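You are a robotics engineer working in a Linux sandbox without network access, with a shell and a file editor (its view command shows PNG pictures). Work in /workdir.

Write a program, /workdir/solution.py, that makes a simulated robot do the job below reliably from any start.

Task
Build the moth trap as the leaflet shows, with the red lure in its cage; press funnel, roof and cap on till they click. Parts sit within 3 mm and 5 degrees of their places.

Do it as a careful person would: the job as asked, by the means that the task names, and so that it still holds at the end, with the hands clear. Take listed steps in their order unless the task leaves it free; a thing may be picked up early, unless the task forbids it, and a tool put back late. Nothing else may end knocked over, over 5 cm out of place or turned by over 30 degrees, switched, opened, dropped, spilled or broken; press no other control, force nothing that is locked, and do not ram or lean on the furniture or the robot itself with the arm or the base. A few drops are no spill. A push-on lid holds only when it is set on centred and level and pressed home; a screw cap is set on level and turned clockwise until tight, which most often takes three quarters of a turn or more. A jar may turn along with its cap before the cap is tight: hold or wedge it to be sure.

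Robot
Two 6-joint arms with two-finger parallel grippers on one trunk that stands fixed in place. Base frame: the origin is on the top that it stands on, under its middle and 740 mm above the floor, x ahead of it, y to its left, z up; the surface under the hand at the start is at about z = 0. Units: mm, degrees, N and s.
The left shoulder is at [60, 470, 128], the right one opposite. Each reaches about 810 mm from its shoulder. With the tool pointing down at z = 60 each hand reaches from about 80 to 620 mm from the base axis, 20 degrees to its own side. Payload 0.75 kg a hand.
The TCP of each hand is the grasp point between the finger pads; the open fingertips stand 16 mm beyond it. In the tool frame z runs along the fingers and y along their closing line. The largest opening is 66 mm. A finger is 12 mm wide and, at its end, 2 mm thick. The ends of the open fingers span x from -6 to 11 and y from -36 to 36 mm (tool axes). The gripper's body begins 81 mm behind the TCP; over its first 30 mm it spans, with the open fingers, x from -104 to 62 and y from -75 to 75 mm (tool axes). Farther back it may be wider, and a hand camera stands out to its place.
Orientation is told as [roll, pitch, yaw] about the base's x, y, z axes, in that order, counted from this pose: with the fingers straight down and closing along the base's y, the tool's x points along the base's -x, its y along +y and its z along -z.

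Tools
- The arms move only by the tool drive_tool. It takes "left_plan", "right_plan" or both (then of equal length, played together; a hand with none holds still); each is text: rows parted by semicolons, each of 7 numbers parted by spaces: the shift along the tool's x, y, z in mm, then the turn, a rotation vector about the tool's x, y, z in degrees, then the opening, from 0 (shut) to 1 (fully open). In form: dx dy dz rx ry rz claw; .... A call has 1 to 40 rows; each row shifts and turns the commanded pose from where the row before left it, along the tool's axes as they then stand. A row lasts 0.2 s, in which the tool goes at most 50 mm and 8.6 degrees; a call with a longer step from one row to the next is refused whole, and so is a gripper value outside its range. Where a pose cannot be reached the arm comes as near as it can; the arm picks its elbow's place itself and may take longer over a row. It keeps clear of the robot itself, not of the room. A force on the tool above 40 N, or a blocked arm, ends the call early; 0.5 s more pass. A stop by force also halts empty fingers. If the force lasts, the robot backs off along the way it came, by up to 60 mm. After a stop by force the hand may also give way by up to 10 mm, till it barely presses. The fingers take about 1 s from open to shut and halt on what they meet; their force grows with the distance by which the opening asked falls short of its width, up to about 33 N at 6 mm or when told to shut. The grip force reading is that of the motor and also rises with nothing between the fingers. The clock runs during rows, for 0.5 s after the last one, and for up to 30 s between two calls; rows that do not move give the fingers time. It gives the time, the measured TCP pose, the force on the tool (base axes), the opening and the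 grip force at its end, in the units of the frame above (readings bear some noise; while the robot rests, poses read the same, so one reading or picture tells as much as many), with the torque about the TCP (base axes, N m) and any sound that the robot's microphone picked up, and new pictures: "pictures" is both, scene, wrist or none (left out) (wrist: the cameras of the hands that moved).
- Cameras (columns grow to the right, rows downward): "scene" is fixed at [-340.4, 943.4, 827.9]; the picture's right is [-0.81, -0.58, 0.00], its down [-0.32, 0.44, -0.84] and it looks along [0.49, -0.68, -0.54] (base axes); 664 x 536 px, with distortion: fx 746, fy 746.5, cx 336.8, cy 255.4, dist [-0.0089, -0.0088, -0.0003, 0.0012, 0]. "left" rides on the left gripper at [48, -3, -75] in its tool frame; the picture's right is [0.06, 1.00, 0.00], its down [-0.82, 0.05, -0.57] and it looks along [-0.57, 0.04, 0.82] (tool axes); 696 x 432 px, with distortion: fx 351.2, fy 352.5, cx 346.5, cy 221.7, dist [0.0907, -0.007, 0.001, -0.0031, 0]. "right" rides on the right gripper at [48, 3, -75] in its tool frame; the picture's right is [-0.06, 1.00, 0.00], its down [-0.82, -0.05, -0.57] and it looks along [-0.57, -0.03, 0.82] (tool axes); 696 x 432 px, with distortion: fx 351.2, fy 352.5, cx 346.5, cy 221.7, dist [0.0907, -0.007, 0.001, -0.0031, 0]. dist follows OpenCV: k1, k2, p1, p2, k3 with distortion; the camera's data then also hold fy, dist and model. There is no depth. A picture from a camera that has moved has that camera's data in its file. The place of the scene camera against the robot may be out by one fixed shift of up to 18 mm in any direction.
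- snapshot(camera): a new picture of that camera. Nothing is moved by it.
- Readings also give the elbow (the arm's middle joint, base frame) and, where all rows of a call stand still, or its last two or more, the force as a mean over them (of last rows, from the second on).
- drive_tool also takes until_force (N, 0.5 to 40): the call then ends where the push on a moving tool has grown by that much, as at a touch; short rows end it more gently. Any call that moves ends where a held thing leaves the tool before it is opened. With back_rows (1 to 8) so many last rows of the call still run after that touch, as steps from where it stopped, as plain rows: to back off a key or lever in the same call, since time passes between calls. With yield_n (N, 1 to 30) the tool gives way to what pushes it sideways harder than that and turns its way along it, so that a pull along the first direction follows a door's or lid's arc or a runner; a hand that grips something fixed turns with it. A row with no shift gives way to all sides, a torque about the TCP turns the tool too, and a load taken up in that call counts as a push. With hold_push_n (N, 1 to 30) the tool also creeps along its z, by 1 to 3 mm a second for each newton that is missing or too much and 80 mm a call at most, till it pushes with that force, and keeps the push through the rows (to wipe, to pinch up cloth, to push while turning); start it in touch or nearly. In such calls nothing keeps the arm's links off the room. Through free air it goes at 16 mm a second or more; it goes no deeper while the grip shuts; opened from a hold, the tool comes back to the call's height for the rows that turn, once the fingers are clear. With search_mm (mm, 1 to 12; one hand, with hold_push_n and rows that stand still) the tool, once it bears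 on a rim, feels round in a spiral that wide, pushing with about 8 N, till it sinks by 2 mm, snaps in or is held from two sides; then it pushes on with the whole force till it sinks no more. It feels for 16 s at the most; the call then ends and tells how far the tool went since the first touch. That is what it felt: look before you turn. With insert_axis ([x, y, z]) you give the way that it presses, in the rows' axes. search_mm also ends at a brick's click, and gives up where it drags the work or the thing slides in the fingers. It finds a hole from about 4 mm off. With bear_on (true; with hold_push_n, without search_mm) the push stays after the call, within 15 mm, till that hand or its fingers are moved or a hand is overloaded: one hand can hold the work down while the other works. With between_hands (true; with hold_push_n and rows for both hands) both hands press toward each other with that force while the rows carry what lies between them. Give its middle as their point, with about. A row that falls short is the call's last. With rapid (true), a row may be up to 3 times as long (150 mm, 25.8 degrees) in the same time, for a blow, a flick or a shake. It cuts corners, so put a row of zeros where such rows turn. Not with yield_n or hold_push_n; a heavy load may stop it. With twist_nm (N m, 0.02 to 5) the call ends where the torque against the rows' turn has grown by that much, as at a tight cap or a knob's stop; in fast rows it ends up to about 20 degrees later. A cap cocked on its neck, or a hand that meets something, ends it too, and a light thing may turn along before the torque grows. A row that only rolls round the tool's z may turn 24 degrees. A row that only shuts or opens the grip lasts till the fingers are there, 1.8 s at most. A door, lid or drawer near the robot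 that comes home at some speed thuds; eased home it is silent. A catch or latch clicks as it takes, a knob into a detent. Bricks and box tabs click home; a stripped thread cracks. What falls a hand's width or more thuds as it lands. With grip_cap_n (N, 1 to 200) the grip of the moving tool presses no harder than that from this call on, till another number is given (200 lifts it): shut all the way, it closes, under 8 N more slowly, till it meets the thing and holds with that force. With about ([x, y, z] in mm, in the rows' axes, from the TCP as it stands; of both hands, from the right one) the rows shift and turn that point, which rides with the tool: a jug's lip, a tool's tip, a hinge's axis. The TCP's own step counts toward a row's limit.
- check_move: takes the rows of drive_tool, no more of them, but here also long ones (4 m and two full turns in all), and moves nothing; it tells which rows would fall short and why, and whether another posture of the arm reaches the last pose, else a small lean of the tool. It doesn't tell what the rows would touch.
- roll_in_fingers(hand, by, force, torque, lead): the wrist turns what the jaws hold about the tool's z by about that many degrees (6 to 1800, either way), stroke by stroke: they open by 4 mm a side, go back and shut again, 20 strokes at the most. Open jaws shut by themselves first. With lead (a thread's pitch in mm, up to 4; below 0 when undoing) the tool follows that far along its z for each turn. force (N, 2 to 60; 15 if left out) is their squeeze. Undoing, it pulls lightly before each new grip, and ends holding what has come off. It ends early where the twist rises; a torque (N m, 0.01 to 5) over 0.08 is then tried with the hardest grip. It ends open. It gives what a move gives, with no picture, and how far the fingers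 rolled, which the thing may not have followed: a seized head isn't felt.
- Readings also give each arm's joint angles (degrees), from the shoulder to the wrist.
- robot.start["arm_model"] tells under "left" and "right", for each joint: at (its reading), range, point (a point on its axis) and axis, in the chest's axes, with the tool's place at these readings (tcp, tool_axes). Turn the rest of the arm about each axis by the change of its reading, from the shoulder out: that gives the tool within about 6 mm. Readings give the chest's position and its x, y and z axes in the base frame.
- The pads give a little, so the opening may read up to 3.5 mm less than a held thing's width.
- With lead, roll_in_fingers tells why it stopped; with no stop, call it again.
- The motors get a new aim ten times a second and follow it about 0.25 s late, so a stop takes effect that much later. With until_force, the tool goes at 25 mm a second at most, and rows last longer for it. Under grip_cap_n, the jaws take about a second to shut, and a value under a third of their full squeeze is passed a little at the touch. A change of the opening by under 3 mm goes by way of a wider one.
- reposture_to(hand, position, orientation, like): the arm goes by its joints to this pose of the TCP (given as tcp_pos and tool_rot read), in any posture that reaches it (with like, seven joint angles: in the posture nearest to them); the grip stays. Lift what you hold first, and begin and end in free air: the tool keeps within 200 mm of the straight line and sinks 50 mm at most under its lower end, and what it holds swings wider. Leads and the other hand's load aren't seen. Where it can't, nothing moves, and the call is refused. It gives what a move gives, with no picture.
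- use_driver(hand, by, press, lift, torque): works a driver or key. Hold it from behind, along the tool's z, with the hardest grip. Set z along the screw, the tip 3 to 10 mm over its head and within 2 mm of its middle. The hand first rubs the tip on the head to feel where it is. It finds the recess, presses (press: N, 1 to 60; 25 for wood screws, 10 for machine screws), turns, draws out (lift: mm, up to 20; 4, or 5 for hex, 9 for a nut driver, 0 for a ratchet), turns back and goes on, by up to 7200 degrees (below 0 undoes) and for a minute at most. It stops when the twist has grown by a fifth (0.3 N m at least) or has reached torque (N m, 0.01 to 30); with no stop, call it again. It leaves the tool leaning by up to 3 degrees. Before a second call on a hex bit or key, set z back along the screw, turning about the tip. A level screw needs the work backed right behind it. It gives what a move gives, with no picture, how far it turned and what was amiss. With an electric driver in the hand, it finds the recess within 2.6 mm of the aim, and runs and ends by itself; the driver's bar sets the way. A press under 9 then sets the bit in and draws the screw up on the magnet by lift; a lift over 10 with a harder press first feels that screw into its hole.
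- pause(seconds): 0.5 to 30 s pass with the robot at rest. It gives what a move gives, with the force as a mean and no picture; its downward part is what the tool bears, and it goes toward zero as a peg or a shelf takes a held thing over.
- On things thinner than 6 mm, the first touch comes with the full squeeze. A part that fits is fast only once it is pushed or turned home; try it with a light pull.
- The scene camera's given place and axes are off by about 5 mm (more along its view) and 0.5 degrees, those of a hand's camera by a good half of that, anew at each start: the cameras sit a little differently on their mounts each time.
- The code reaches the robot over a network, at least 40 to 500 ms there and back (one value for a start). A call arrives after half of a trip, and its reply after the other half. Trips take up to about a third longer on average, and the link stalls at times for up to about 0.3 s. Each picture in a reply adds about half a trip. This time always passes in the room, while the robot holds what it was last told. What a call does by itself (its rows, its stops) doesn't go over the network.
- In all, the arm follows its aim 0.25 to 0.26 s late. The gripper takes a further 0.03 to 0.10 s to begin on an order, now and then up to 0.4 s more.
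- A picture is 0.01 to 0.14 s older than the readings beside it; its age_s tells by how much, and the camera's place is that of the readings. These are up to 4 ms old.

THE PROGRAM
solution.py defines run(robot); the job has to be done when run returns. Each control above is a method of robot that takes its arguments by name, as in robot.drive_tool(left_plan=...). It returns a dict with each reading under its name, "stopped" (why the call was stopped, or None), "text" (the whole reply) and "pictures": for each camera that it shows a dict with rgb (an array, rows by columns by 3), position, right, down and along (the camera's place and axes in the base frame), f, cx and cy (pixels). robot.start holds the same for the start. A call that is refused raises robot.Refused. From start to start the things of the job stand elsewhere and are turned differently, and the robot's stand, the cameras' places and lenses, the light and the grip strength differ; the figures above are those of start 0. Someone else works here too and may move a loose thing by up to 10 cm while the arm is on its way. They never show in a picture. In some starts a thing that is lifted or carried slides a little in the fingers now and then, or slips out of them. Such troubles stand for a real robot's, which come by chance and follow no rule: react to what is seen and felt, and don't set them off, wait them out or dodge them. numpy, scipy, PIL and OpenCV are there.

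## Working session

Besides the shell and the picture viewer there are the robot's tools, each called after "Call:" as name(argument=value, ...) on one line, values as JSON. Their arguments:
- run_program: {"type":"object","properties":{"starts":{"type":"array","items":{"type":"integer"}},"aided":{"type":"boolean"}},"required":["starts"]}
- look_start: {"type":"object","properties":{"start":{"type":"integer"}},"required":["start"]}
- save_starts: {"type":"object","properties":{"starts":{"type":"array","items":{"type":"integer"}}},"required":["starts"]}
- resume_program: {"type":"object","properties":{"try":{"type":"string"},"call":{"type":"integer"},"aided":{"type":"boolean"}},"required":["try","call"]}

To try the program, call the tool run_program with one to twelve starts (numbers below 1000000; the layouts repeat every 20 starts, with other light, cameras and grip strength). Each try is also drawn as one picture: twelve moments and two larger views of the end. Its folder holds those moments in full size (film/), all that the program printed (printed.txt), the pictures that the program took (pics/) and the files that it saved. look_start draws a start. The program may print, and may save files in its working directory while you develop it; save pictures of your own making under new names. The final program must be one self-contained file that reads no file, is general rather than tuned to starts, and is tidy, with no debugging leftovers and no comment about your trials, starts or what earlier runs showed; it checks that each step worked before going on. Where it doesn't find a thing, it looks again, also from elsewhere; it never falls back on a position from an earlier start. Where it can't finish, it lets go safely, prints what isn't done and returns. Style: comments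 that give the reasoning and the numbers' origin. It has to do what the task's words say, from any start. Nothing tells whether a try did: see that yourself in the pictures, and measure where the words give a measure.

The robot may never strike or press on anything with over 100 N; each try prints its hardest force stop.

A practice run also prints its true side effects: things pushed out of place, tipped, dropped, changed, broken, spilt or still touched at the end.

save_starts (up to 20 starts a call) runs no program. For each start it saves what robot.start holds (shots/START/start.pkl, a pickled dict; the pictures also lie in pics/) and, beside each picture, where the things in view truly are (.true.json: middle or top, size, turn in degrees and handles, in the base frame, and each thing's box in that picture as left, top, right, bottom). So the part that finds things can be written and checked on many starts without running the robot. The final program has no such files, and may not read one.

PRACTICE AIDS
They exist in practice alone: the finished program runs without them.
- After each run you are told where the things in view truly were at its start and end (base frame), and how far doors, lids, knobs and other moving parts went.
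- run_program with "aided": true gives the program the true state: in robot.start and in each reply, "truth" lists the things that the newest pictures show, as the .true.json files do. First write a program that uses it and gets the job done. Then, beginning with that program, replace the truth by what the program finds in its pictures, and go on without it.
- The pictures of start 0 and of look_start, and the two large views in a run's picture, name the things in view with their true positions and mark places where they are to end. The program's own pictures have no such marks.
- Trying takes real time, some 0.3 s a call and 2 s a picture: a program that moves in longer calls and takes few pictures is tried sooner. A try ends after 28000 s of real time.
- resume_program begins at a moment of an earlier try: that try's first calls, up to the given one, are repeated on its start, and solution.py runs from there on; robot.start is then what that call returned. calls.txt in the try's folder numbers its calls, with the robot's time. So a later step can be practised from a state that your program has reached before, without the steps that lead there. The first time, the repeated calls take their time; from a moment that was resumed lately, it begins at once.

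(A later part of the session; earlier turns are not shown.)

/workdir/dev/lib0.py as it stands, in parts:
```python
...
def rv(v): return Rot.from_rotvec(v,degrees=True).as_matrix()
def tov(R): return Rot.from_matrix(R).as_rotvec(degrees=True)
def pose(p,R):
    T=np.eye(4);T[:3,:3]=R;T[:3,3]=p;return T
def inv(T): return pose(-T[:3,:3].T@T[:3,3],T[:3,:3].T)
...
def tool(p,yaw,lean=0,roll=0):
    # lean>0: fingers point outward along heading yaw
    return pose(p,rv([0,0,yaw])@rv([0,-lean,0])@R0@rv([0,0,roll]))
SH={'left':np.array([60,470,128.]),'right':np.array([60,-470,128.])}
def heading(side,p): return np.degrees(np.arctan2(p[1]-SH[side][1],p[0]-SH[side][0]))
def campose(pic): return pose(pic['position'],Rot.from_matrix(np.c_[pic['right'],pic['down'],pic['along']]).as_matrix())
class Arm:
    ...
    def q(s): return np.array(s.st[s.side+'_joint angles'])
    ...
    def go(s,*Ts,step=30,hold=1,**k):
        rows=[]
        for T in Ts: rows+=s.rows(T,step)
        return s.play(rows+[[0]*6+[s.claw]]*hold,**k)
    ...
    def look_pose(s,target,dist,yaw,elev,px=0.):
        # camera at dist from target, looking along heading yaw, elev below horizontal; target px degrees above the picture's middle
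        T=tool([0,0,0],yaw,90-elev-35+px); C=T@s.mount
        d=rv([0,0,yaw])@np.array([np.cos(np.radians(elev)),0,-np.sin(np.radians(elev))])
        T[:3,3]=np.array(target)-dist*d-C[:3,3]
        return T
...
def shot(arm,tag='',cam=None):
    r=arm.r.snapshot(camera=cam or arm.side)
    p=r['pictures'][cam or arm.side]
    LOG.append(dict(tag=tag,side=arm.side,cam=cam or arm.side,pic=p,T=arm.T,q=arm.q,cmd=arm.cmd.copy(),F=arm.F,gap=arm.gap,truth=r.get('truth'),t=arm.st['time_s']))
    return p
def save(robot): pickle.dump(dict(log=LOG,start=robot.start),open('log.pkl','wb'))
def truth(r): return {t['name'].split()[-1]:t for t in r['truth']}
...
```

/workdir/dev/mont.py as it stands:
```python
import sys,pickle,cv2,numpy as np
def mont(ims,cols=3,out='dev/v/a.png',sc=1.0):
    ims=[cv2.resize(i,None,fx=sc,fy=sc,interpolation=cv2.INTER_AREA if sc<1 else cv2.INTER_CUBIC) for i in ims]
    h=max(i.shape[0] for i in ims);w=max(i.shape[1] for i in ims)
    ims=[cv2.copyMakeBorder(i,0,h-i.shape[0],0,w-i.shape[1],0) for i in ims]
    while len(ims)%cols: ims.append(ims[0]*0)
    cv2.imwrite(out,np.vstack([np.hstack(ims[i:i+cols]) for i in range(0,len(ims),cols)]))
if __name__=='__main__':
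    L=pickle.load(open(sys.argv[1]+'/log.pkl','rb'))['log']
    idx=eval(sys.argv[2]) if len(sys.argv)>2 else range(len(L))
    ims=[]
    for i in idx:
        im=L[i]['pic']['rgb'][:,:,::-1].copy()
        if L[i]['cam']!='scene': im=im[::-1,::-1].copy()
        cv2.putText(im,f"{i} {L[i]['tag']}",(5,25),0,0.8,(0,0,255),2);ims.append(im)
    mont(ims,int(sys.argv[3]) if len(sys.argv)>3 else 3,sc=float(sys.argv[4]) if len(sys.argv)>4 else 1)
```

View /workdir/dev/v/a.png

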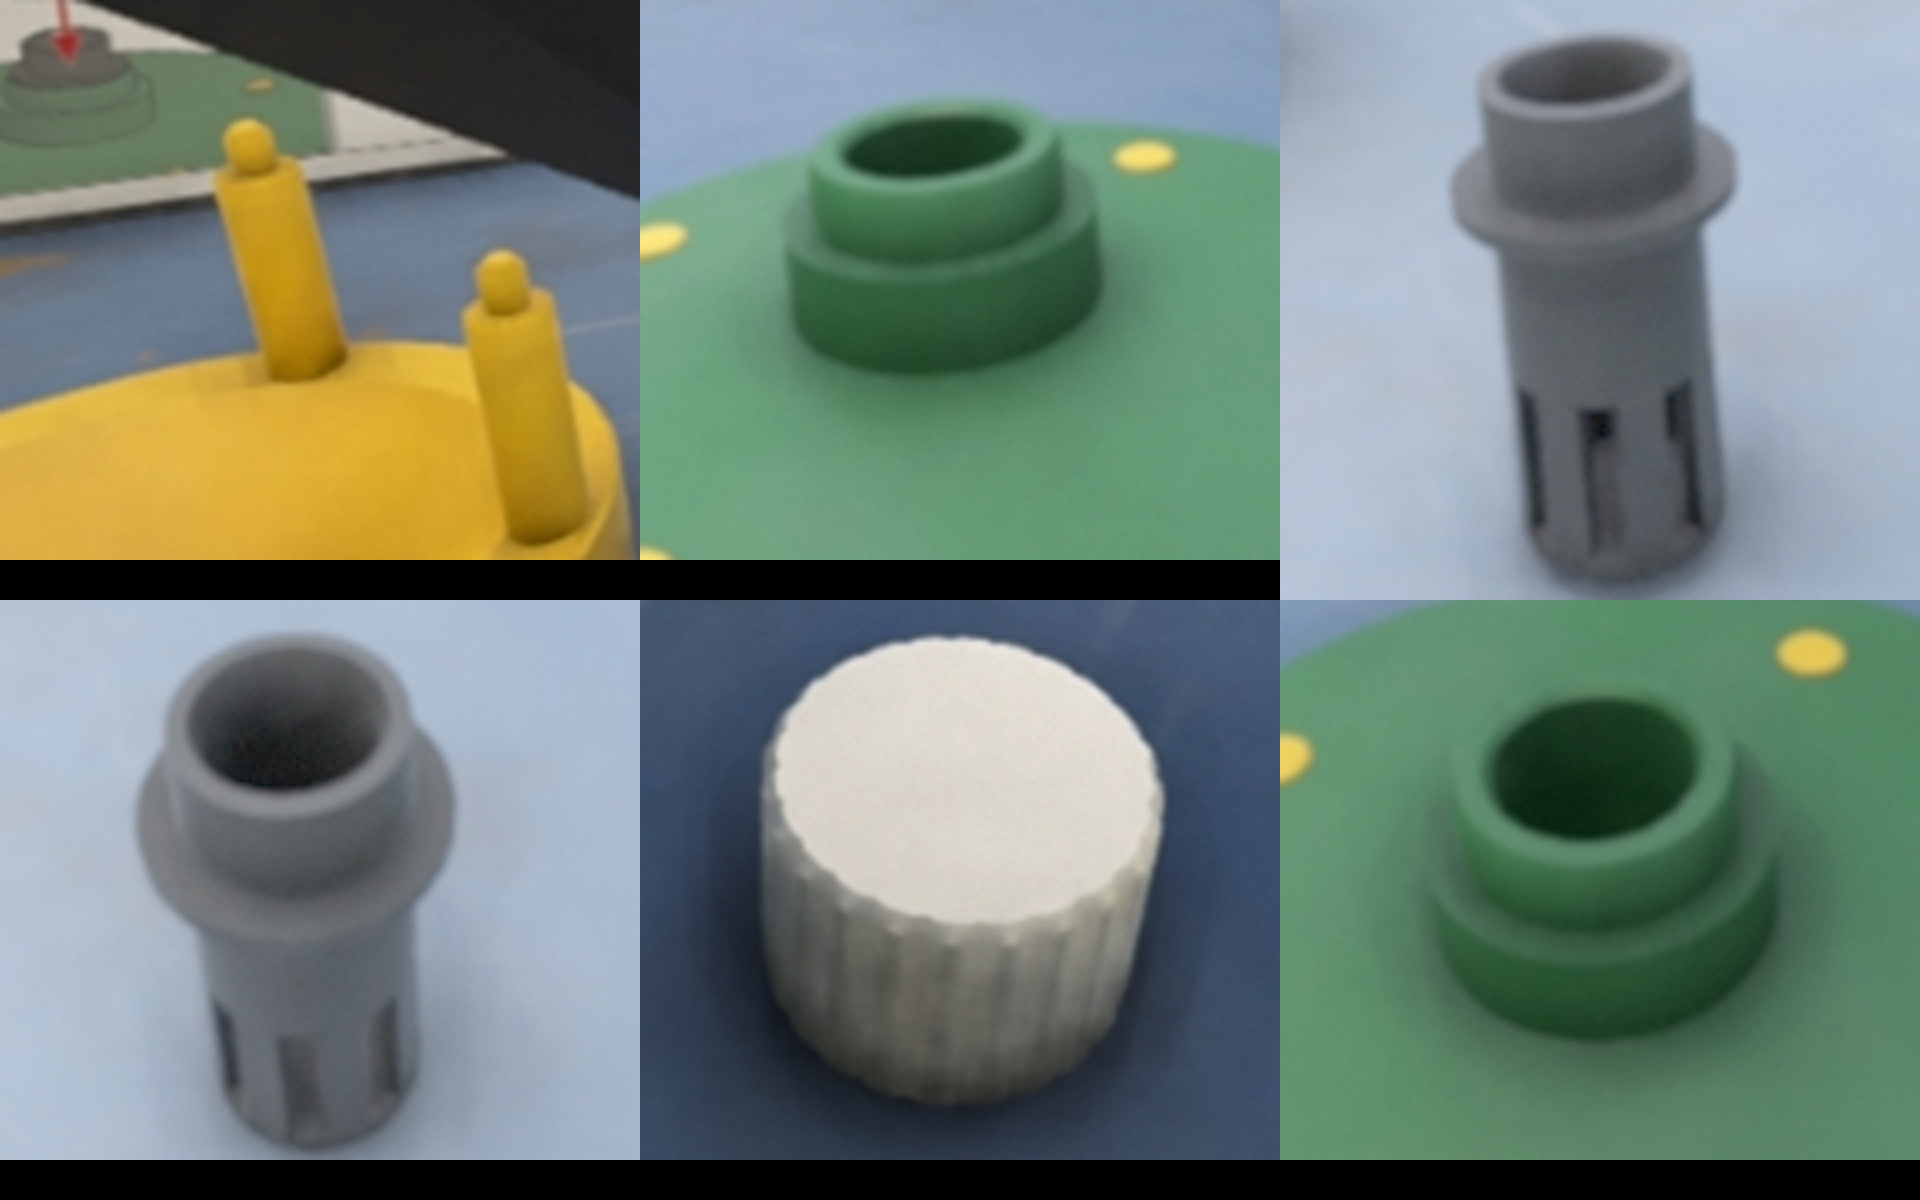

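```bash
cd /workdir; cat > dev/geo.py <<'E'
from lib0 import *
from scipy.ndimage import map_coordinates
from scipy.optimize import least_squares
def proj(pic,P):
    x=P[...,0]/P[...,2];y=P[...,1]/P[...,2];k1,k2,p1,p2,k3=pic['dist'];r2=x*x+y*y
    g=1+r2*(k1+r2*(k2+r2*k3))
    return np.stack([pic['f']*(x*g+2*p1*x*y+p2*(r2+2*x*x))+pic['cx'],pic['fy']*(y*g+p1*(r2+2*y*y)+2*p2*x*y)+pic['cy']],-1)
def rays(pic,uv):
    K=np.array([[pic['f'],0,pic['cx']],[0,pic['fy'],pic['cy']],[0,0,1]])
    n=cv2.undistortPoints(np.asarray(uv,float).reshape(-1,1,2),K,np.array(pic['dist'],float))[:,0]
    return np.c_[n,np.ones(len(n))]
def app(T,P): return P@T[:3,:3].T+T[:3,3]
def se3(x): return pose(x[:3],rv(x[3:]))
def cast(o,d,prof):
    """first hit t of rays o+t d with the surface of revolution"""
    p=np.array(prof,float);r0,z0,r1,z1=p[:-1,0],p[:-1,1],p[1:,0],p[1:,1]
    z1=np.where(abs(z1-z0)<1e-3,z0+1e-3,z1);k=(r1-r0)/(z1-z0)
    a0=r0+k*(o[2]-z0);a1=k*d[:,2:3]
    A=(d[:,0]**2+d[:,1]**2)[:,None]-a1**2;B=(o[0]*d[:,0]+o[1]*d[:,1])[:,None]-a0*a1;C=o[0]**2+o[1]**2-a0**2
    with np.errstate(all='ignore'):
        s=np.sqrt(B*B-A*C);t=np.stack([(-B-s)/A,(-B+s)/A])
        u=(o[2]+t*d[:,2:3]-z0)/(z1-z0)
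        t=np.where((u>=0)&(u<=1)&(t>0),t,np.inf).min(0)
    return t.min(1),t.argmin(1)
D0=dict(pR=65,pH=105,pr=61,pb=93,pw=63,pf=52,
 fR=65,fH=28,fr=52,fh=15,fz=2,fb=0,fP=56,fp=5.5,fs=80,fq=3,fT=87,
 rR=78,re=9,rc=19,rB=20,rs=31,rb=16.5,rH=40,rh=12,rD=56,rd=4,rz=13,
 cR=15.5,c0=41,c1=43,cb=11,cn=11.5,ci=9,cH=53,lR=6.5,lH=22,kR=21,kH=26.5)
def model(n,d):
    g=type('g',(),d);O=np.zeros(3)
    if n=='pot': return [(O,[(0,0),(g.pf,0),(g.pw,g.pb),(g.pR,g.pb),(g.pR,g.pH),(g.pr,g.pH),(g.pf-3,3),(0,3)],[1,3,4,5],[1,3])]
    if n=='funnel':
        return [(O,[(g.fh,g.fb),(g.fR,g.fb),(g.fR,g.fH),(g.fr,g.fH),(g.fh,g.fz),(g.fh,g.fb)],[1,2,3,4],[1])]+[
          (g.fP*np.array([np.cos(a),np.sin(a),0]),[(g.fp,g.fH),(g.fp,g.fs),(g.fq,g.fs),(g.fq,g.fT-2.5),(g.fq*.7,g.fT-.8),(0,g.fT)],[1,4],[0,2]) for a in np.radians([45,135,225,315])]
    if n=='roof': return [(O,[(g.rh,0),(g.rR,0),(g.rR,g.re),(g.rB,g.rc),(g.rB,g.rs),(g.rb,g.rs),(g.rb,g.rH),(g.rh,g.rH),(g.rh,0)],[1,2,3,4,6,7],[1,3,5])]+[
          (g.rD*np.array([np.cos(a),np.sin(a),0]),[(g.rd,g.rz+1),(0,g.rz+1)],[0],[]) for a in np.radians([45,135,225,315])]
    if n=='cage': return [(O,[(0,0),(g.cb,0),(g.cb,g.c0),(g.cR,g.c0),(g.cR,g.c1),(g.cn,g.c1),(g.cn,g.cH),(g.ci,g.cH),(g.ci,2),(0,2)],[1,3,4,6,7],[1,5])]
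    if n=='lure': return [(O,[(0,0),(g.lR,0),(g.lR,g.lH),(0,g.lH)],[1,2],[1])]
    if n=='cap': return [(O,[(0,0),(g.kR,0),(g.kR,g.kH),(0,g.kH)],[1,2],[1])]
def samples(n,d,o,spec=None):
    """edge points (part frame) and tangents; spec fixes the sampling"""
    M=model(n,d);P=[];Tn=[];S=[]
    for i,(c,prof,circ,gen) in enumerate(M):
        oc=o-c
        for j in circ:
            r,z=prof[j];m=int(np.clip(model(n,D0)[i][1][j][0]*3,16,140));a=np.arange(m)*2*np.pi/m
            P.append(c+np.c_[r*np.cos(a),r*np.sin(a),a*0+z]);Tn.append(np.c_[-np.sin(a),np.cos(a),a*0]);S+=[(i,j,0)]*m
        for j in gen:
            (r0,z0),(r1,z1)=prof[j],prof[j+1];k=(r1-r0)/(z1-z0);pr=model(n,D0)[i][1]
            cs=np.clip((r0+k*(oc[2]-z0))/np.hypot(oc[0],oc[1]),-1,1);m=int(max(2,abs(pr[j+1][1]-pr[j][1])/2.5))
            for sg in(-1,1):
                a=np.arctan2(oc[1],oc[0])+sg*np.arccos(cs);u=(np.arange(m)+1)/(m+1);r=r0+(r1-r0)*u
                P.append(c+np.c_[r*np.cos(a),r*np.sin(a),z0+(z1-z0)*u]);Tn.append(np.tile([k*np.cos(a),k*np.sin(a),1],(m,1)));S+=[(i,j,1)]*m
    return np.vstack(P),np.vstack(Tn),np.array(S)
def depth(C,d,W,dims):
    best=np.full(len(d),np.inf);lab=np.full(len(d),-1)
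    for k,(n,T) in enumerate(W.items()):
        X=inv(T)@C;dd=d@X[:3,:3].T
        for i,(c,prof,_,_) in enumerate(model(n,dims)):
            t,f=cast(X[:3,3]-c,dd,prof);m=t<best;best[m]=t[m];lab[m]=k*1000+i*100+f[m]
    return best,lab
def edges(pic,C,W,dims,n,reach,mask=None):
    X=inv(C)@W[n];P,Tn,S=samples(n,dims,inv(X)[:3,3]);Pc=app(X,P)
    ok=(Pc[:,2]>20)&(np.hypot(Pc[:,0],Pc[:,1])<1.3*Pc[:,2])
    idx=np.nonzero(ok)[0];Pc=Pc[idx];uv=proj(pic,Pc);t=proj(pic,Pc+.1*Tn[idx]@X[:3,:3].T)-uv
    t/=np.linalg.norm(t,axis=1)[:,None];nr=t[:,::-1]*[1,-1]
    H,Wd=pic['rgb'].shape[:2];ok=(uv[:,0]>4)&(uv[:,1]>4)&(uv[:,0]<Wd-5)&(uv[:,1]<H-5)
    if not ok.any(): return None
    idx,Pc,uv,nr=idx[ok],Pc[ok],uv[ok],nr[ok]
    z,_=depth(C,Pc/Pc[:,2:],W,dims);ok=z>Pc[:,2]-1.0
    if mask is not None: ok&=~mask[uv[:,1].astype(int),uv[:,0].astype(int)]
    if not ok.any(): return None
    idx,Pc,uv,nr=idx[ok],Pc[ok],uv[ok],nr[ok]
    za,la=depth(C,rays(pic,uv+.4*nr),W,dims);zb,lb=depth(C,rays(pic,uv-.4*nr),W,dims)
    _,la2=depth(C,rays(pic,uv+2.5*nr),W,dims);_,lb2=depth(C,rays(pic,uv-2.5*nr),W,dims)
    sil=(la//1000!=lb//1000)
    ok=(la!=lb)&np.where(sil,(la//1000==la2//1000)&(lb//1000==lb2//1000),(la==la2)&(lb==lb2))
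    idx,uv,nr,sil=idx[ok],uv[ok],nr[ok],sil[ok]
    if not len(idx): return None
    s=np.arange(-reach-1,reach+1.01,.5);q=uv[:,None]+s[None,:,None]*nr[:,None]
    im=pic.setdefault('g',cv2.GaussianBlur(pic['rgb'].astype(np.float32),(0,0),.7))
    pr=cv2.remap(im,q[...,0].astype(np.float32),q[...,1].astype(np.float32),cv2.INTER_CUBIC)
    g=np.linalg.norm(pr[:,2:]-pr[:,:-2],axis=2);ss=s[1:-1]
    pk=np.zeros_like(g);pk[:,1:-1]=np.where((g[:,1:-1]>=g[:,2:])&(g[:,1:-1]>=g[:,:-2]),g[:,1:-1],0)
    k=(pk*np.exp(-.5*(ss/(reach*.7))**2)).argmax(1);k=np.clip(k,1,len(ss)-2);r=np.arange(len(k))
    a,b,c=g[r,k-1],g[r,k],g[r,k+1];off=ss[k]+.25*(a-c)/np.minimum(a-2*b+c,-1e-6)
    ok=(pk[r,k]>3)
    return dict(n=n,idx=idx[ok],uv=(uv+off[:,None]*nr)[ok],nr=nr[ok],w=np.where(sil,1,.4)[ok],S=S[idx[ok]],sil=sil[ok])
def resid(pic,C,W,dims,e):
    X=inv(C)@W[e['n']];P,_,_=samples(e['n'],dims,inv(X)[:3,3])
    return ((proj(pic,app(X,P[e['idx']]))-e['uv'])*e['nr']).sum(1)
def fingermask(pic):
    im=pic['rgb'].astype(int);m=(im.max(2)<70).astype(np.uint8)
    m=cv2.morphologyEx(m,cv2.MORPH_OPEN,np.ones((7,7),np.uint8));n,l=cv2.connectedComponents(m)
    keep=set(l[-1,:])|set(l[250:,0])|set(l[250:,-1]);keep.discard(0)
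    return cv2.dilate(np.isin(l,list(keep)).astype(np.uint8),np.ones((11,11),np.uint8))>0
def overlay(pic,C,W,dims,sc=2):
    im=cv2.resize(pic['rgb'][:,:,::-1],None,fx=sc,fy=sc,interpolation=cv2.INTER_CUBIC)
    for n in W:
        X=inv(C)@W[n];P,_,_=samples(n,dims,inv(X)[:3,3]);Pc=app(X,P);Pc=Pc[(Pc[:,2]>20)&(np.hypot(Pc[:,0],Pc[:,1])<1.3*Pc[:,2])]
        if not len(Pc): continue
        z,_=depth(C,Pc/Pc[:,2:],W,dims)
        for u in proj(pic,Pc[z>Pc[:,2]-1]): cv2.circle(im,tuple(np.round(((u+.5)*sc-.5)*16).astype(int)),16,(255,0,255),-1,cv2.LINE_AA,4)
    return im
def world(tr):
    return {t['name'].split()[-1]:pose([*t['centre'][:2],t['foot_top_z'][0]],rv([0,0,t['yaw']])) for t in tr if 'leaflet' not in t['name']}
def boxinit(l,W,dims):
    pic=l['pic'];C0=campose(pic);H,Wd=pic['rgb'].shape[:2]
    B=[(t['name'].split()[-1],np.array(t['box'])) for t in l['truth'] if 'box' in t and 'leaflet' not in t['name']]
    def f(x):
        C=C0@se3(x);o=[x[:3]/8,x[3:]/4]
        for n,b in B:
            X=inv(C)@W[n];u=proj(pic,app(X,samples(n,dims,inv(X)[:3,3])[0]));r=np.r_[u.min(0),u.max(0)]-b
            if b[0]>0 and b[1]>0 and b[2]<Wd and b[3]<H: o.append(r/1.5)
            else: o.append(r/10)
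        return np.concatenate(o)
    return C0@se3(least_squares(f,np.zeros(6),loss='soft_l1',diff_step=None).x)
E
cat > dev/t1.py <<'E'
from geo import *
from mont import mont
np.set_printoptions(precision=2,suppress=True,linewidth=150)
d=pickle.load(open('runs/004_start4/log.pkl','rb'));L=d['log'];W=world(d['start']['truth'])
ims=[]
for i,l in enumerate(L):
    C=boxinit(l,W,D0);E=C@inv(campose(l['pic']));print(i,l['side'],(E@l['T'])[:3,3]-l['T'][:3,3],tov(E[:3,:3]))
    if i in(3,8,12,16): ims.append(overlay(l['pic'],C,W,D0,1.4)[::-1,::-1])
mont(ims,2)
E
PYTHONPATH=dev python3 dev/t1.py
```

```text
Traceback (most recent call last):
  File "/workdir/dev/t1.py", line 1, in <module>
    from geo import *
  File "/workdir/dev/geo.py", line 1, in <module>
    from lib0 import *
  File "/workdir/dev/lib0.py", line 1, in <module>
    import numpy as np, pickle, cv2
ModuleNotFoundError: No module named 'cv2'
```

View /workdir/dev/v/a.png

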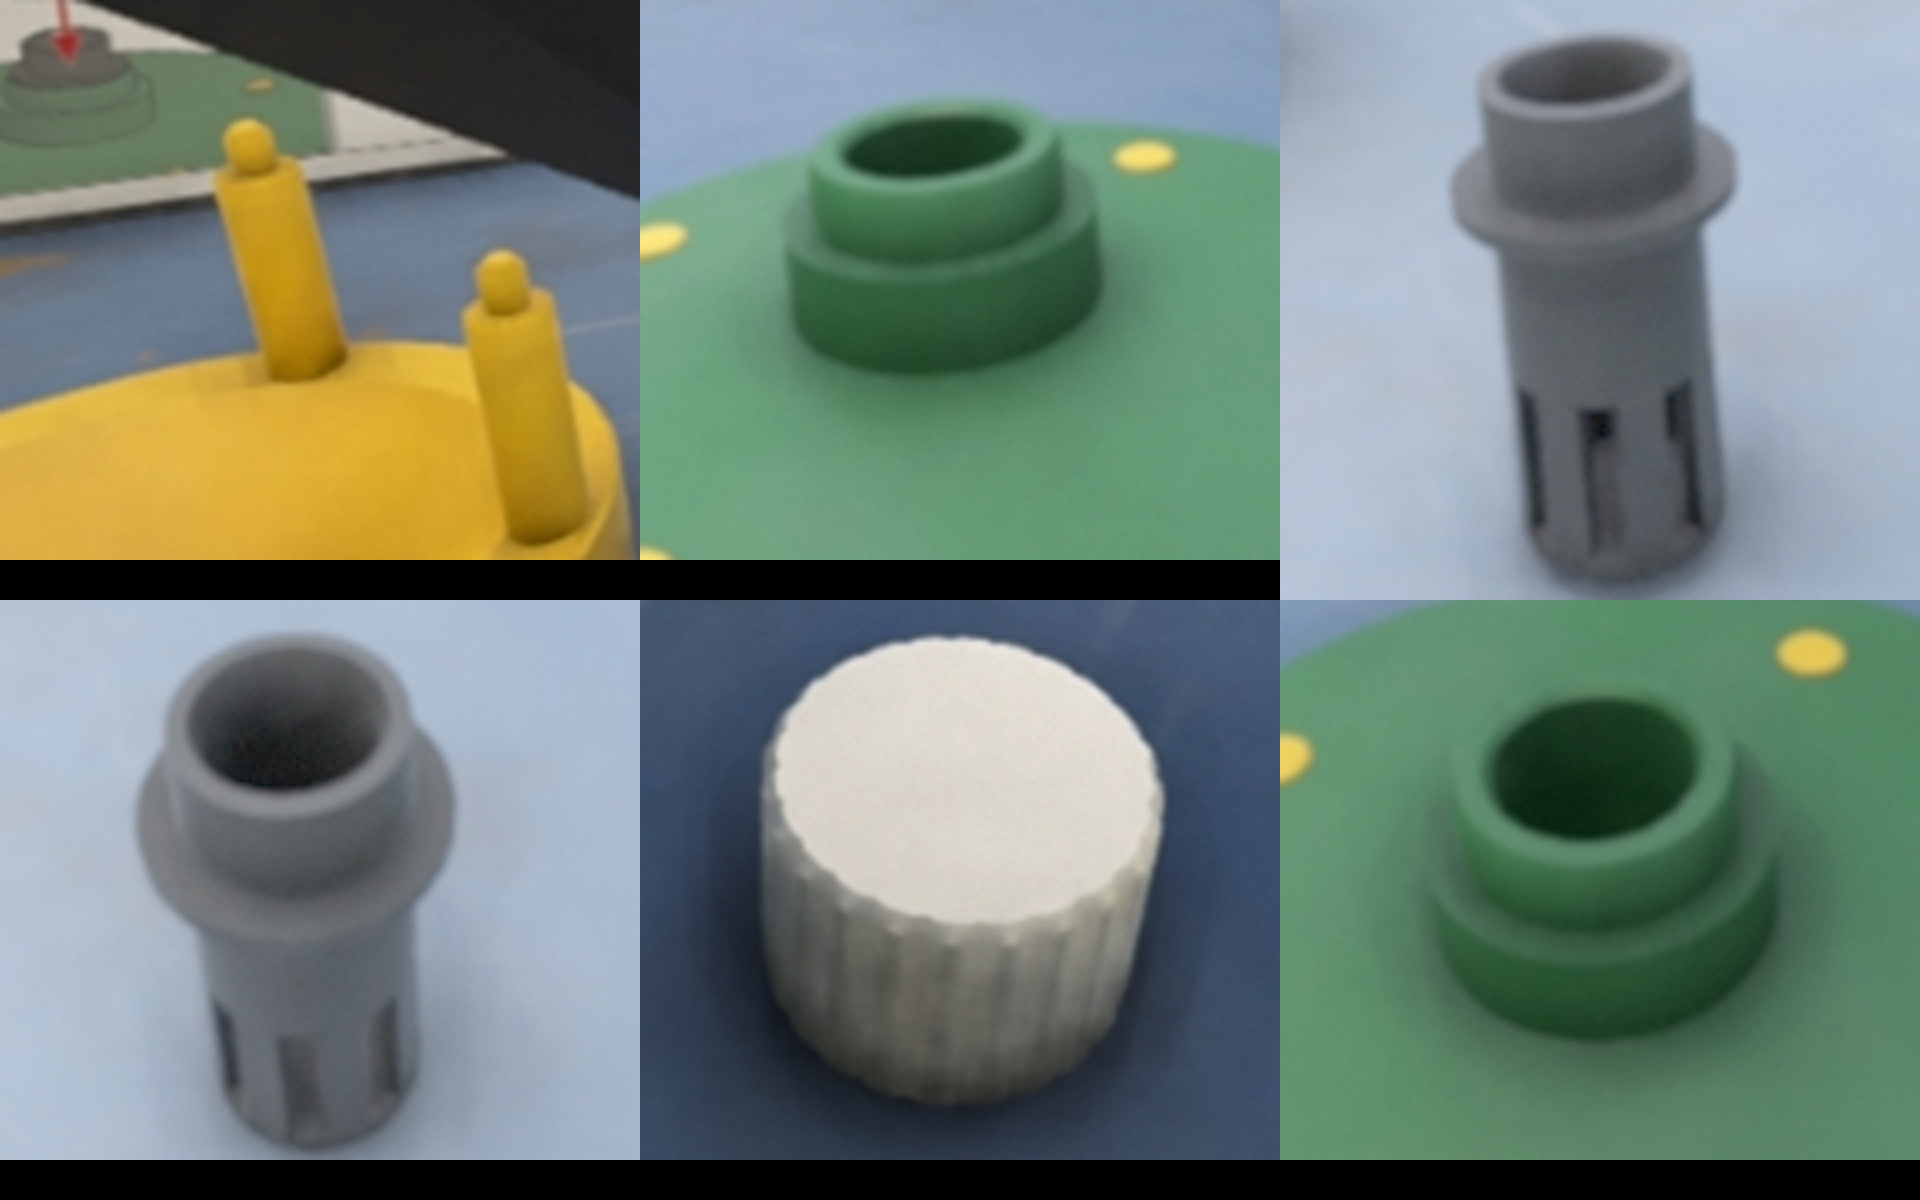

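```bash
cd /workdir; python3 dev/t1.py
```

```text
0 left [0. 0. 0.] [0. 0. 0.]
1 left [0. 0. 0.] [0. 0. 0.]
2 left [ 0. -0.  0.] [0. 0. 0.]
3 left [-0.  0.  0.] [0. 0. 0.]
4 left [ 0.  0. -0.] [0. 0. 0.]
5 left [ 0.  0. -0.] [0. 0. 0.]
6 left [ 0. -0.  0.] [0. 0. 0.]
7 left [-0.  0. -0.] [0. 0. 0.]
8 left [-0. -0.  0.] [0. 0. 0.]
9 left [ 0.  0. -0.] [0. 0. 0.]
10 right [ 0.  0. -0.] [0. 0. 0.]
11 right [-0.  0. -0.] [0. 0. 0.]
12 right [ 0.  0. -0.] [0. 0. 0.]
13 right [-0.  0.  0.] [0. 0. 0.]
14 right [ 0.  0. -0.] [0. 0. 0.]
15 right [-0.  0.  0.] [0. 0. 0.]
16 right [0. 0. 0.] [0. 0. 0.]
17 right [ 0. -0.  0.] [0. 0. 0.]
18 right [ 0. -0.  0.] [0. 0. 0.]
```

```bash
cd /workdir; python3 -c "
import pickle
d=pickle.load(open('runs/004_start4/log.pkl','rb'));print(d['log'][3]['truth'][:2], d['log'][3]['pic'].keys())"; ls runs/004_start4/pics | head
```

```text
[{'name': 'trap pot', 'centre': [159.0, 134.0, 53.0], 'size': [130.0, 130.0, 105.0], 'yaw': 8.0, 'tilt': 0, 'foot_top_z': [0.0, 105.0]}, {'name': 'lure cage', 'centre': [221.0, -49.0, 27.0], 'size': [31.0, 31.0, 53.0], 'yaw': -54.0, 'tilt': 0, 'foot_top_z': [0.0, 53.0]}] dict_keys(['position', 'right', 'down', 'along', 'f', 'cx', 'cy', 'fy', 'dist', 'model', 'age_s', 'rgb'])
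000_left.json
000_left.png
000_right.json
000_right.png
000_scene.json
000_scene.png
004_left.json
004_left.png
006_left.json
006_left.png
```

```bash
cd /workdir; cat >> dev/geo.py <<'E'
CL=dict(table=0,pot=1,cap=1,funnel=2,roof=3,lure=4,cage=5)
def classify(rgb):
    im=cv2.GaussianBlur(rgb.astype(np.float32),(0,0),.8)+4
    L=np.log(im);u=L[...,2]-L[...,0];v=L[...,1]-(L[...,0]+L[...,2])/2;y=im.mean(2)
    t=(u>.25)&(abs(v)<.2)&(y>65)
    if t.mean()>.02: tu,tv,ty=np.median(u[t]),np.median(v[t]),np.median(y[t])
    else: tu,tv,ty=.48,0,120
    u=u-tu+.48;v=v-tv;y=y/ty
    c=np.full(u.shape,6,np.uint8)
    c[(u>.27)&(abs(v)<.2)]=0
    c[(u<=.27)&(u>-.25)&(abs(v)<.1)&(y>.75)]=1
    c[(y<.52)&(u<.42)&(u>-.3)&(abs(v)<.15)|(y<.3)&(abs(v)<.25)&(u>-.3)]=5
    g=L[...,0]-L[...,1]
    c[(u<-.45)&(g>-.05)&(g<.55)]=2
    c[(v>.2)&(u>-.15)]=3
    c[(u<-.3)&(g>=.55)]=4
    return c,(tu,tv,ty)
PAL=np.array([[160,90,40],[255,255,255],[0,220,255],[0,200,0],[0,0,255],[0,0,0],[200,0,200]],np.uint8)
def coarse(pic,C0,W,dims):
    c,_=classify(pic['rgb']);fm=fingermask(pic)
    P=[];K=[]
    for n in W:
        X=inv(C0)@W[n];Q=app(X,samples(n,dims,inv(X)[:3,3])[0])
        if (Q[:,2]<20).any() or np.hypot(*X[:2,3])>1.3*X[2,3]: continue
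        u=proj(pic,Q);lo,hi=u.min(0),u.max(0);m=(hi-lo)*.15+4
        g=np.stack(np.meshgrid(*[np.linspace(a,b,24) for a,b in zip(lo-m,hi+m)]),-1).reshape(-1,2);d=rays(pic,g)
        z,lab=depth(C0,d,W,dims);me=lab//1000==list(W).index(n);ok=me|(lab<0)
        P.append((d*X[2,3])[ok]);K.append(np.c_[np.full(ok.sum(),CL[n]),np.where(me[ok],1/max(me.sum(),20),-1/max((lab<0).sum(),20))])
    P=np.vstack(P);K=np.vstack(K);x=np.zeros(6)
    from scipy.optimize import minimize
    for sg in(14,6,2.5):
        S=np.stack([cv2.GaussianBlur(((c==k)&~fm).astype(np.float32),(0,0),sg) for k in range(6)])
        def f(x):
            u=proj(pic,app(inv(se3(x*[3,3,3,1,1,1])),P))
            return -(map_coordinates(S,[K[:,0],u[:,1],u[:,0]],order=1)*K[:,1]).sum()+(x**2).sum()*.002
        x=minimize(f,x,method='BFGS',options=dict(eps=.03,maxiter=30)).x
    return C0@se3(x*[3,3,3,1,1,1])
E
cat > dev/t1.py <<'E'
from geo import *
from mont import mont
np.set_printoptions(precision=2,suppress=True,linewidth=150)
d=pickle.load(open('runs/004_start4/log.pkl','rb'));L=d['log'];W=world(d['start']['truth'])
ims=[]
for i,l in enumerate(L):
    C=coarse(l['pic'],campose(l['pic']),W,D0);E=C@inv(campose(l['pic']));print(i,l['side'],(E@l['T'])[:3,3]-l['T'][:3,3],tov(E[:3,:3]))
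    if i in(3,8,12,16): ims.append(overlay(l['pic'],C,W,D0,1.3)[::-1,::-1])
mont(ims,2)
E
time python3 dev/t1.py
```

```text
0 left [-3.36  7.55  6.44] [0.08 1.23 2.5 ]
1 left [-2.91  6.66  9.18] [0.29 0.96 2.49]
2 left [-1.13  6.85 -1.73] [1.37 0.85 1.72]
3 left [-3.36 11.06 -2.84] [0.25 1.17 3.16]
4 left [-4.59  5.25  3.09] [-0.54  0.27  2.42]
5 left [-2.6   7.37  2.79] [-0.83  1.33  2.71]
6 left [-4.02 -0.81 -0.46] [-0.9   1.54  2.5 ]
7 left [-4.84  2.36  3.89] [-0.9   0.78  2.08]
8 left [-6.35  0.8  -0.49] [-0.39  2.21  0.93]
9 left [-3.67  4.85  1.61] [-1.67  1.78  2.53]
10 right [ 1.66  0.73 -0.08] [ 0.81 -0.27 -2.76]
11 right [0.23 0.21 0.1 ] [ 0.1  -0.08 -0.05]
12 right [1.78 0.85 3.52] [ 0.93 -0.49 -2.41]
13 right [ 0.1  -0.01  0.28] [ 0.05 -0.05 -0.02]
14 right [-0.91  1.89 -0.3 ] [ 1.39  0.17 -3.21]
15 right [-1.73  2.36  4.29] [ 0.61  0.77 -3.21]
16 right [-1.6  -2.14  6.38] [ 0.95  1.43 -2.9 ]
17 right [-1.12  0.01  6.98] [ 1.09 -0.34 -0.64]
18 right [-2.04 -2.42  6.73] [ 2.16  0.58 -3.26]
real	0m24.397s
user	0m24.304s
sys	0m0.297s
```

```bash
cd /workdir; cat > dev/ba.py <<'E'
from geo import *
from mont import mont
np.set_printoptions(precision=2,suppress=True,linewidth=150)
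PRE=dict(pot='p',funnel='f',roof='r',cage='c',lure='l',cap='k')
FIX=dict(pR=.15,pH=.2,fR=.15,fT=.3,rR=.15,rH=.3,cR=.2,cH=.3,lR=.2,lH=.3,kR=.2,kH=.2,fb=.01)
def bundle(L,Cs,W,dims,reaches,freedims=True,show=False):
    W0=dict(W);W=dict(W);dims=dict(dims);names=list(W);dn=list(dims) if freedims else []
    masks=[fingermask(l['pic']) if l['cam']!='scene' else None for l in L];N=len(L);nx=6*N+3*len(names)+len(dn)
    for reach in reaches:
        H=np.zeros((nx,nx));g=np.zeros(nx);st=[];per={}
        for i,l in enumerate(L):
            for k,n in enumerate(names):
                e=edges(l['pic'],Cs[i],W,dims,n,reach,masks[i])
                if e is None or len(e['idx'])<5: continue
                f=lambda C=Cs[i],W=W,d=dims:resid(l['pic'],C,W,d,e)
                r=f();J=[];col=[]
                for j in range(6): J.append((f(C=Cs[i]@se3(np.eye(6)[j]*.01))-r)/.01);col.append(6*i+j)
                for j,a in enumerate((0,1,5)): J.append((f(W={n:W[n]@se3(np.eye(6)[a]*.01)})-r)/.01);col.append(6*N+3*k+j)
                for j,a in enumerate(dn):
                    if a[0]==PRE[n]: J.append((f(d={**dims,a:dims[a]+.01})-r)/.01);col.append(6*N+3*len(names)+j)
                J=np.array(J).T;w=e['w']/(1+(r/(reach*.25))**2)/.5**2/3
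                H[np.ix_(col,col)]+=J.T@(J*w[:,None]);g[col]+=J.T@(w*r);st.append(r)
                for s,x,sl in zip(e['S'],r,e['sil']): per.setdefault((n,min(s[0],1),s[1],s[2],int(sl)),[]).append(x)
            E=inv(campose(l['pic']))@Cs[i];x=np.r_[E[:3,3],tov(E[:3,:3])];w=1/np.array([15,15,15,4,4,4.])**2
            j=np.arange(6*i,6*i+6);H[j,j]+=w;g[j]+=w*x
        for k,n in enumerate(names):
            E=inv(W0[n])@W[n];x=np.r_[E[:2,3],tov(E[:3,:3])[2]];w=1/np.array([.3,.3,.3])**2;j=6*N+3*k+np.arange(3);H[j,j]+=w;g[j]+=w*x
        for k,a in enumerate(dn):
            j=6*N+3*len(names)+k;w=1/FIX.get(a,3)**2;H[j,j]+=w;g[j]+=w*(dims[a]-D0[a])
        dx=-np.linalg.solve(H,g)
        Cs=[C@se3(dx[6*i:6*i+6]) for i,C in enumerate(Cs)]
        for k,n in enumerate(names): x=dx[6*N+3*k:][:3];W[n]=W[n]@se3([x[0],x[1],0,0,0,x[2]])
        for k,a in enumerate(dn): dims[a]+=dx[6*N+3*len(names)+k]
        print(reach,np.median(abs(np.concatenate(st))).round(3),end='; ')
    sd=np.sqrt(np.diag(np.linalg.inv(H)))
    if dn: print('\n',' '.join(f'{a}={dims[a]:.1f}({sd[6*N+3*len(names)+k]:.1f})' for k,a in enumerate(dn)))
    if show: print(' | '.join(f'{k[0]}{k[1:]} n{len(v)} {np.median(np.abs(v)):.2f}'.replace('np.int64','') for k,v in sorted(per.items())))
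    return Cs,W,dims,sd[:6*N].reshape(-1,6)
if __name__=='__main__':
    d=pickle.load(open('runs/004_start4/log.pkl','rb'));L=d['log'];W=world(d['start']['truth'])
    Cs=[coarse(l['pic'],campose(l['pic'])@(se3([0]*6)),W,D0) if l['side']=='left' else coarse(l['pic'],pose(campose(l['pic'])[:3,3],rv([1,0,-3])@campose(l['pic'])[:3,:3]),W,D0) for l in L]
    Cs,W,dims,sd=bundle(L,Cs,W,D0,[6,6,5,5,4,4,3,3,3,2.5,2,2,2,2])
    ims=[]
    for i,l in enumerate(L):
        E=Cs[i]@inv(campose(l['pic']));print(i,l['side'],(E@l['T'])[:3,3]-l['T'][:3,3],tov(E[:3,:3]),sd[i])
        if i in(3,8,12,16): ims.append(overlay(l['pic'],Cs[i],W,dims,1.3)[::-1,::-1])
    mont(ims,2);pickle.dump((Cs,W,dims),open('dev/ba4.pkl','wb'))
E
time python3 dev/ba.py
```

```text
6 1.656; 6 0.811; 5 0.523; 5 0.411; 4 0.343; 4 0.296; 3 0.269; 3 0.266; 3 0.266; 2.5 0.263; 2 0.258; 2 0.251; 2 0.249; 2 0.252; 
 pR=65.3(0.1) pH=104.5(0.1) pr=61.0(0.1) pb=92.5(0.1) pw=63.6(0.1) pf=51.6(0.1) fR=65.1(0.1) fH=34.6(0.1) fr=51.1(0.1) fh=16.0(0.0) fz=-0.2(0.2) fb=0.0(0.0) fP=57.3(0.1) fp=5.9(0.0) fs=77.1(0.2) fq=2.8(0.1) fT=87.0(0.2) rR=77.9(0.1) re=11.7(0.1) rc=17.5(0.2) rB=18.7(0.1) rs=31.9(0.2) rb=16.0(0.1) rH=39.4(0.2) rh=12.3(0.1) rD=57.0(0.1) rd=4.9(0.1) rz=14.4(0.2) cR=15.3(0.0) c0=39.9(0.2) c1=41.6(0.2) cb=11.0(0.1) cn=11.3(0.1) ci=9.2(0.1) cH=52.4(0.1) lR=6.2(0.0) lH=20.8(0.1) kR=20.5(0.0) kH=25.4(0.1)
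0 left [-0.32  8.16  7.01] [0.03 1.9  2.44] [0.37 0.31 0.28 0.04 0.06 0.06]
1 left [0.24 6.81 8.4 ] [0.3  1.6  2.42] [0.34 0.4  0.24 0.08 0.07 0.06]
2 left [-2.42  8.08  2.62] [0.19 2.25 2.97] [0.33 0.25 0.27 0.04 0.05 0.04]
3 left [ 0.93  8.64 -0.59] [0.04 1.92 3.62] [0.36 0.25 0.3  0.04 0.05 0.04]
4 left [-2.2   4.94  4.4 ] [-0.61  2.16  3.01] [0.68 0.43 0.31 0.1  0.19 0.12]
5 left [-0.86  5.4   1.55] [-1.29  2.27  3.03] [0.31 0.2  0.25 0.04 0.07 0.08]
6 left [-4.84  2.7   3.92] [-0.9   1.74  2.47] [0.4  0.36 0.33 0.06 0.06 0.05]
7 left [-3.74  2.09  6.17] [-0.56  1.44  2.67] [0.41 0.37 0.27 0.07 0.08 0.05]
8 left [-6.02  1.01  2.83] [-0.8   2.14  2.59] [0.39 0.47 0.32 0.1  0.07 0.06]
9 left [-3.36  3.56  2.63] [-1.56  1.7   2.58] [0.33 0.25 0.32 0.03 0.05 0.04]
10 right [ 1.01  2.62 -0.68] [ 0.8  -0.16 -3.12] [0.8  0.66 0.37 0.13 0.14 0.09]
11 right [ 0.62  2.73 -1.41] [ 0.38 -0.58 -3.15] [0.42 0.37 0.25 0.09 0.1  0.07]
12 right [0.62 1.84 2.26] [ 1.73  0.74 -3.23] [0.35 0.34 0.34 0.08 0.06 0.06]
13 right [ 0.83 -0.57  3.65] [ 2.27  1.16 -2.79] [0.45 0.37 0.37 0.09 0.1  0.06]
14 right [-0.39  1.79 -1.54] [ 1.93  0.03 -3.21] [0.36 0.37 0.25 0.08 0.09 0.06]
15 right [-0.45  2.29  2.22] [ 1.32  1.2  -3.23] [0.26 0.22 0.27 0.04 0.05 0.05]
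16 right [0.32 0.72 4.67] [ 1.52  1.92 -2.89] [0.29 0.24 0.26 0.04 0.05 0.06]
17 right [ 3.71  5.56 -1.22] [-0.3   1.37 -0.11] [4.53 2.16 2.06 0.99 2.61 2.85]
18 right [0.76 0.07 3.66] [ 2.52  1.13 -2.97] [0.89 0.73 1.24 0.36 0.27 0.27]
real	2m0.357s
user	1m59.596s
sys	0m0.476s
```

View /workdir/dev/v/a.png

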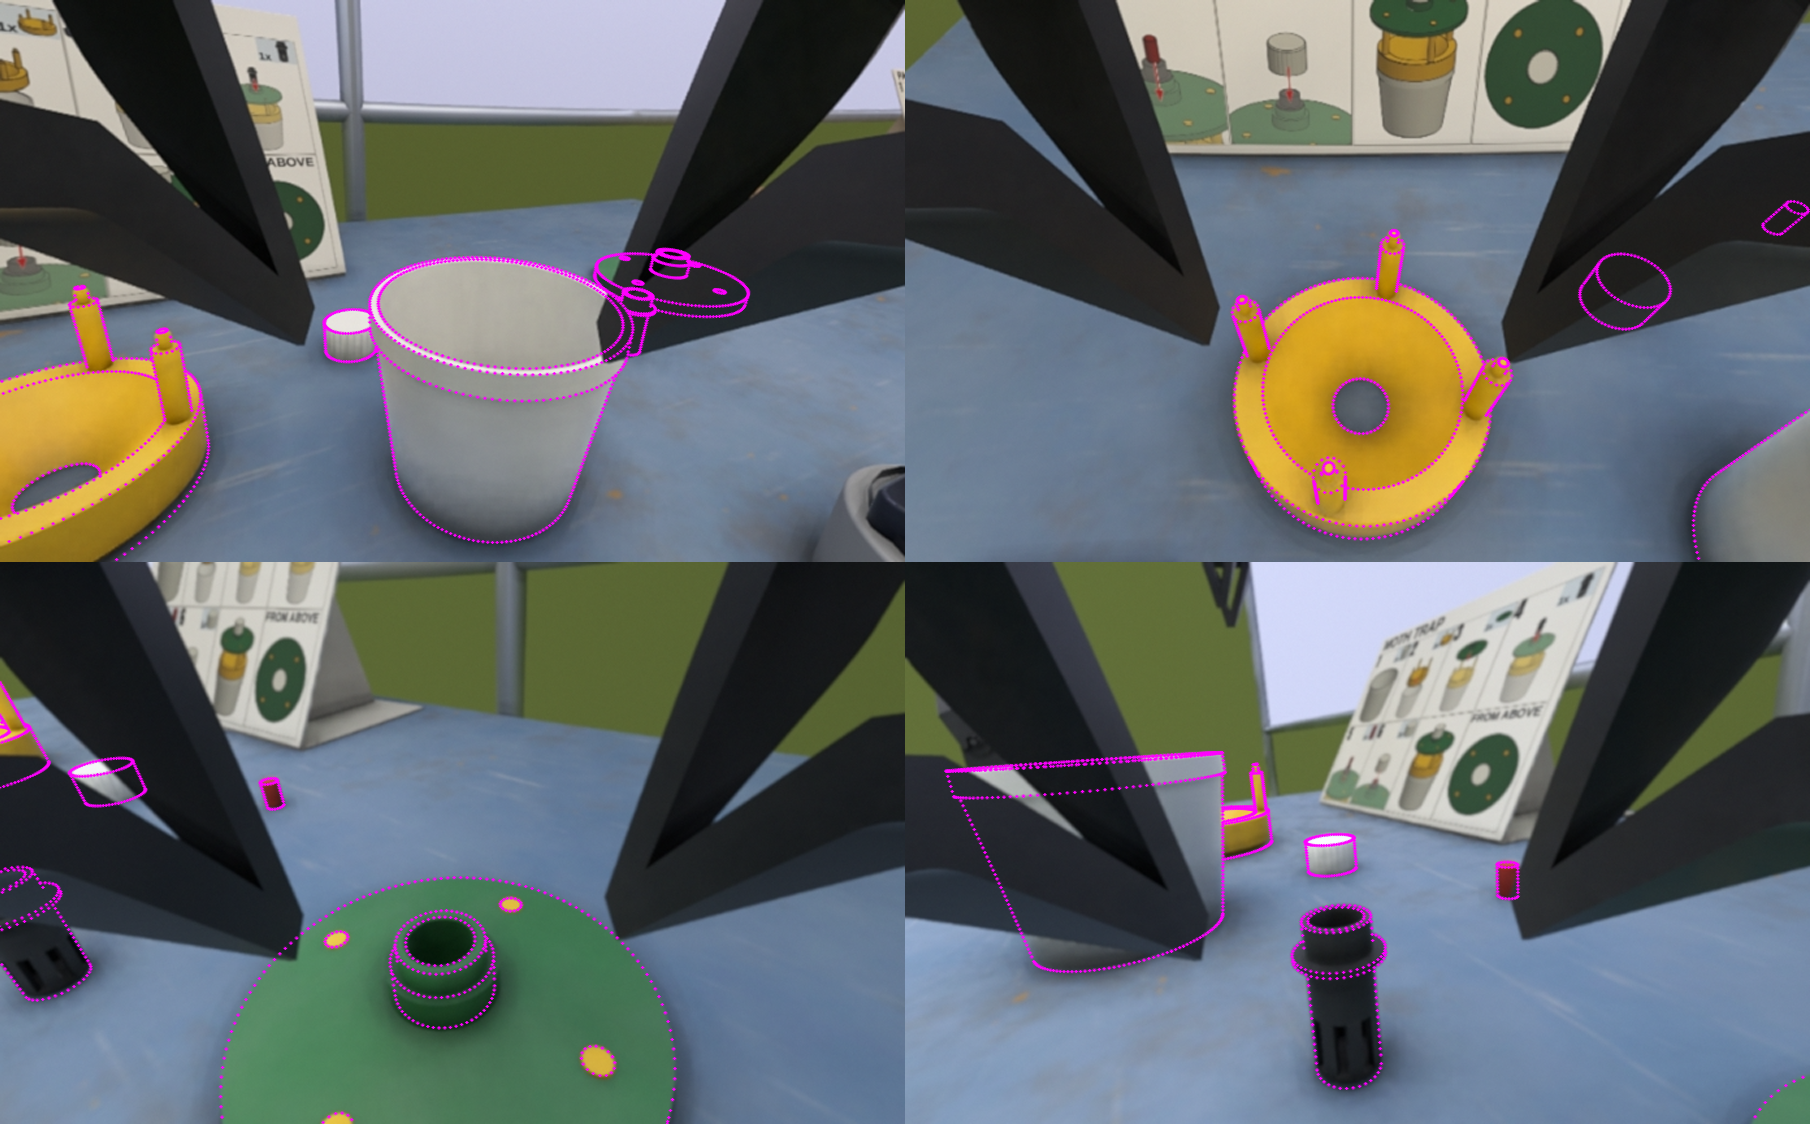

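```bash
cd /workdir; cat > solution.py <<'E'
import sys; sys.path.insert(0,'/workdir/dev')
from lib0 import *
def run(robot):
    st=dict(robot.start); A={s:Arm(robot,s,st) for s in SH}; tr=truth(robot.start)
    L,R=A['left'],A['right']
    rng=np.random.default_rng(1)
    R.go(tool([300,-380,260],30))
    c=np.array(tr['pot']['centre'],float)
    T=L.look_pose(c,300,heading('left',c),65,10)
    L.go(T)
    for k in range(6):
        for sg in(-1,1):
            x=np.zeros(6);x[k]=sg*(20 if k<3 else 8)
            L.go(T@pose(x[:3],rv(x[3:])),T,hold=2); shot(L,f'b{k}{sg}')
    def tour(a,names,n):
        for i in range(n):
            while True:
                name=names[rng.integers(len(names))]
                c=np.array(tr[name]['centre'],float)
                T=a.look_pose(c+[*rng.normal(0,25,2),0],rng.uniform(230,420),heading(a.side,c)+rng.uniform(-35,35),rng.uniform(35,80),8)
                T=T@pose([0,0,0],rv([0,0,rng.uniform(-35,35)]))
                W=T[:3,3]-200*T[:3,2]; r=np.linalg.norm(W-SH[a.side])
                if T[2,3]>160 and 230<r<570 and T[0,3]<400 and T[0,3]>150 and W[0]>110: break
            a.go(T,hold=2); shot(a,name)
    tour(L,['pot','funnel','cap'],24)
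    L.go(tool([300,400,260],-20))
    tour(R,['roof','cage','pot'],24)
    save(robot)
E
```

```text
(no output)
```

Call:
run_program(starts=[4,24], aided=true)

```text
start 4: the program ran to its end; ended at 156 s after 123 calls; force stops 0; side effects: none; picture: runs/005_start4/film.png
truly, at the start (base frame, mm): trap pot middle [159.0, 134.0, 53.0], turned 8.0 degrees; lure cage middle [221.0, -49.0, 27.0], turned -54.0 degrees; moth lure middle [376.0, 37.0, 11.0], turned -32.0 degrees; trap funnel middle [237.0, 340.0, 44.0], turned 120.0 degrees; trap roof middle [310.0, -203.0, 20.0], turned 144.0 degrees; trap cap middle [309.0, 172.0, 13.0], turned -166.0 degrees; trap leaflet middle [551.0, 349.0, 133.0], turned -88.0 degrees
truly, at the end (base frame, mm): trap pot middle [191.0, 49.0, 53.0], turned 9.0 degrees; lure cage middle [221.0, -49.0, 27.0], turned -54.0 degrees; moth lure middle [376.0, 37.0, 11.0], turned -32.0 degrees; trap funnel middle [237.0, 340.0, 44.0], turned 120.0 degrees; trap roof middle [310.0, -203.0, 20.0], turned 144.0 degrees; trap cap middle [309.0, 172.0, 13.0], turned -166.0 degrees; trap leaflet middle [551.0, 349.0, 133.0], turned -88.0 degrees

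start 24: the program ran to its end; ended at 159 s after 123 calls; force stops 0; side effects: none; picture: runs/005_start24/film.png
truly, at the start (base frame, mm): trap pot middle [159.0, 134.0, 53.0], turned 8.0 degrees; lure cage middle [221.0, -49.0, 27.0], turned -54.0 degrees; moth lure middle [376.0, 37.0, 11.0], turned -32.0 degrees; trap funnel middle [237.0, 340.0, 44.0], turned 120.0 degrees; trap roof middle [310.0, -203.0, 20.0], turned 144.0 degrees; trap cap middle [309.0, 172.0, 13.0], turned -166.0 degrees; trap leaflet middle [551.0, 349.0, 133.0], turned -88.0 degrees
truly, at the end (base frame, mm): trap pot middle [159.0, 134.0, 53.0], turned 8.0 degrees; lure cage middle [221.0, -49.0, 27.0], turned -54.0 degrees; moth lure middle [376.0, 37.0, 11.0], turned -32.0 degrees; trap funnel middle [237.0, 340.0, 44.0], turned 120.0 degrees; trap roof middle [310.0, -203.0, 20.0], turned 144.0 degrees; trap cap middle [309.0, 172.0, 13.0], turned -166.0 degrees; trap leaflet middle [551.0, 349.0, 133.0], turned -88.0 degrees
```

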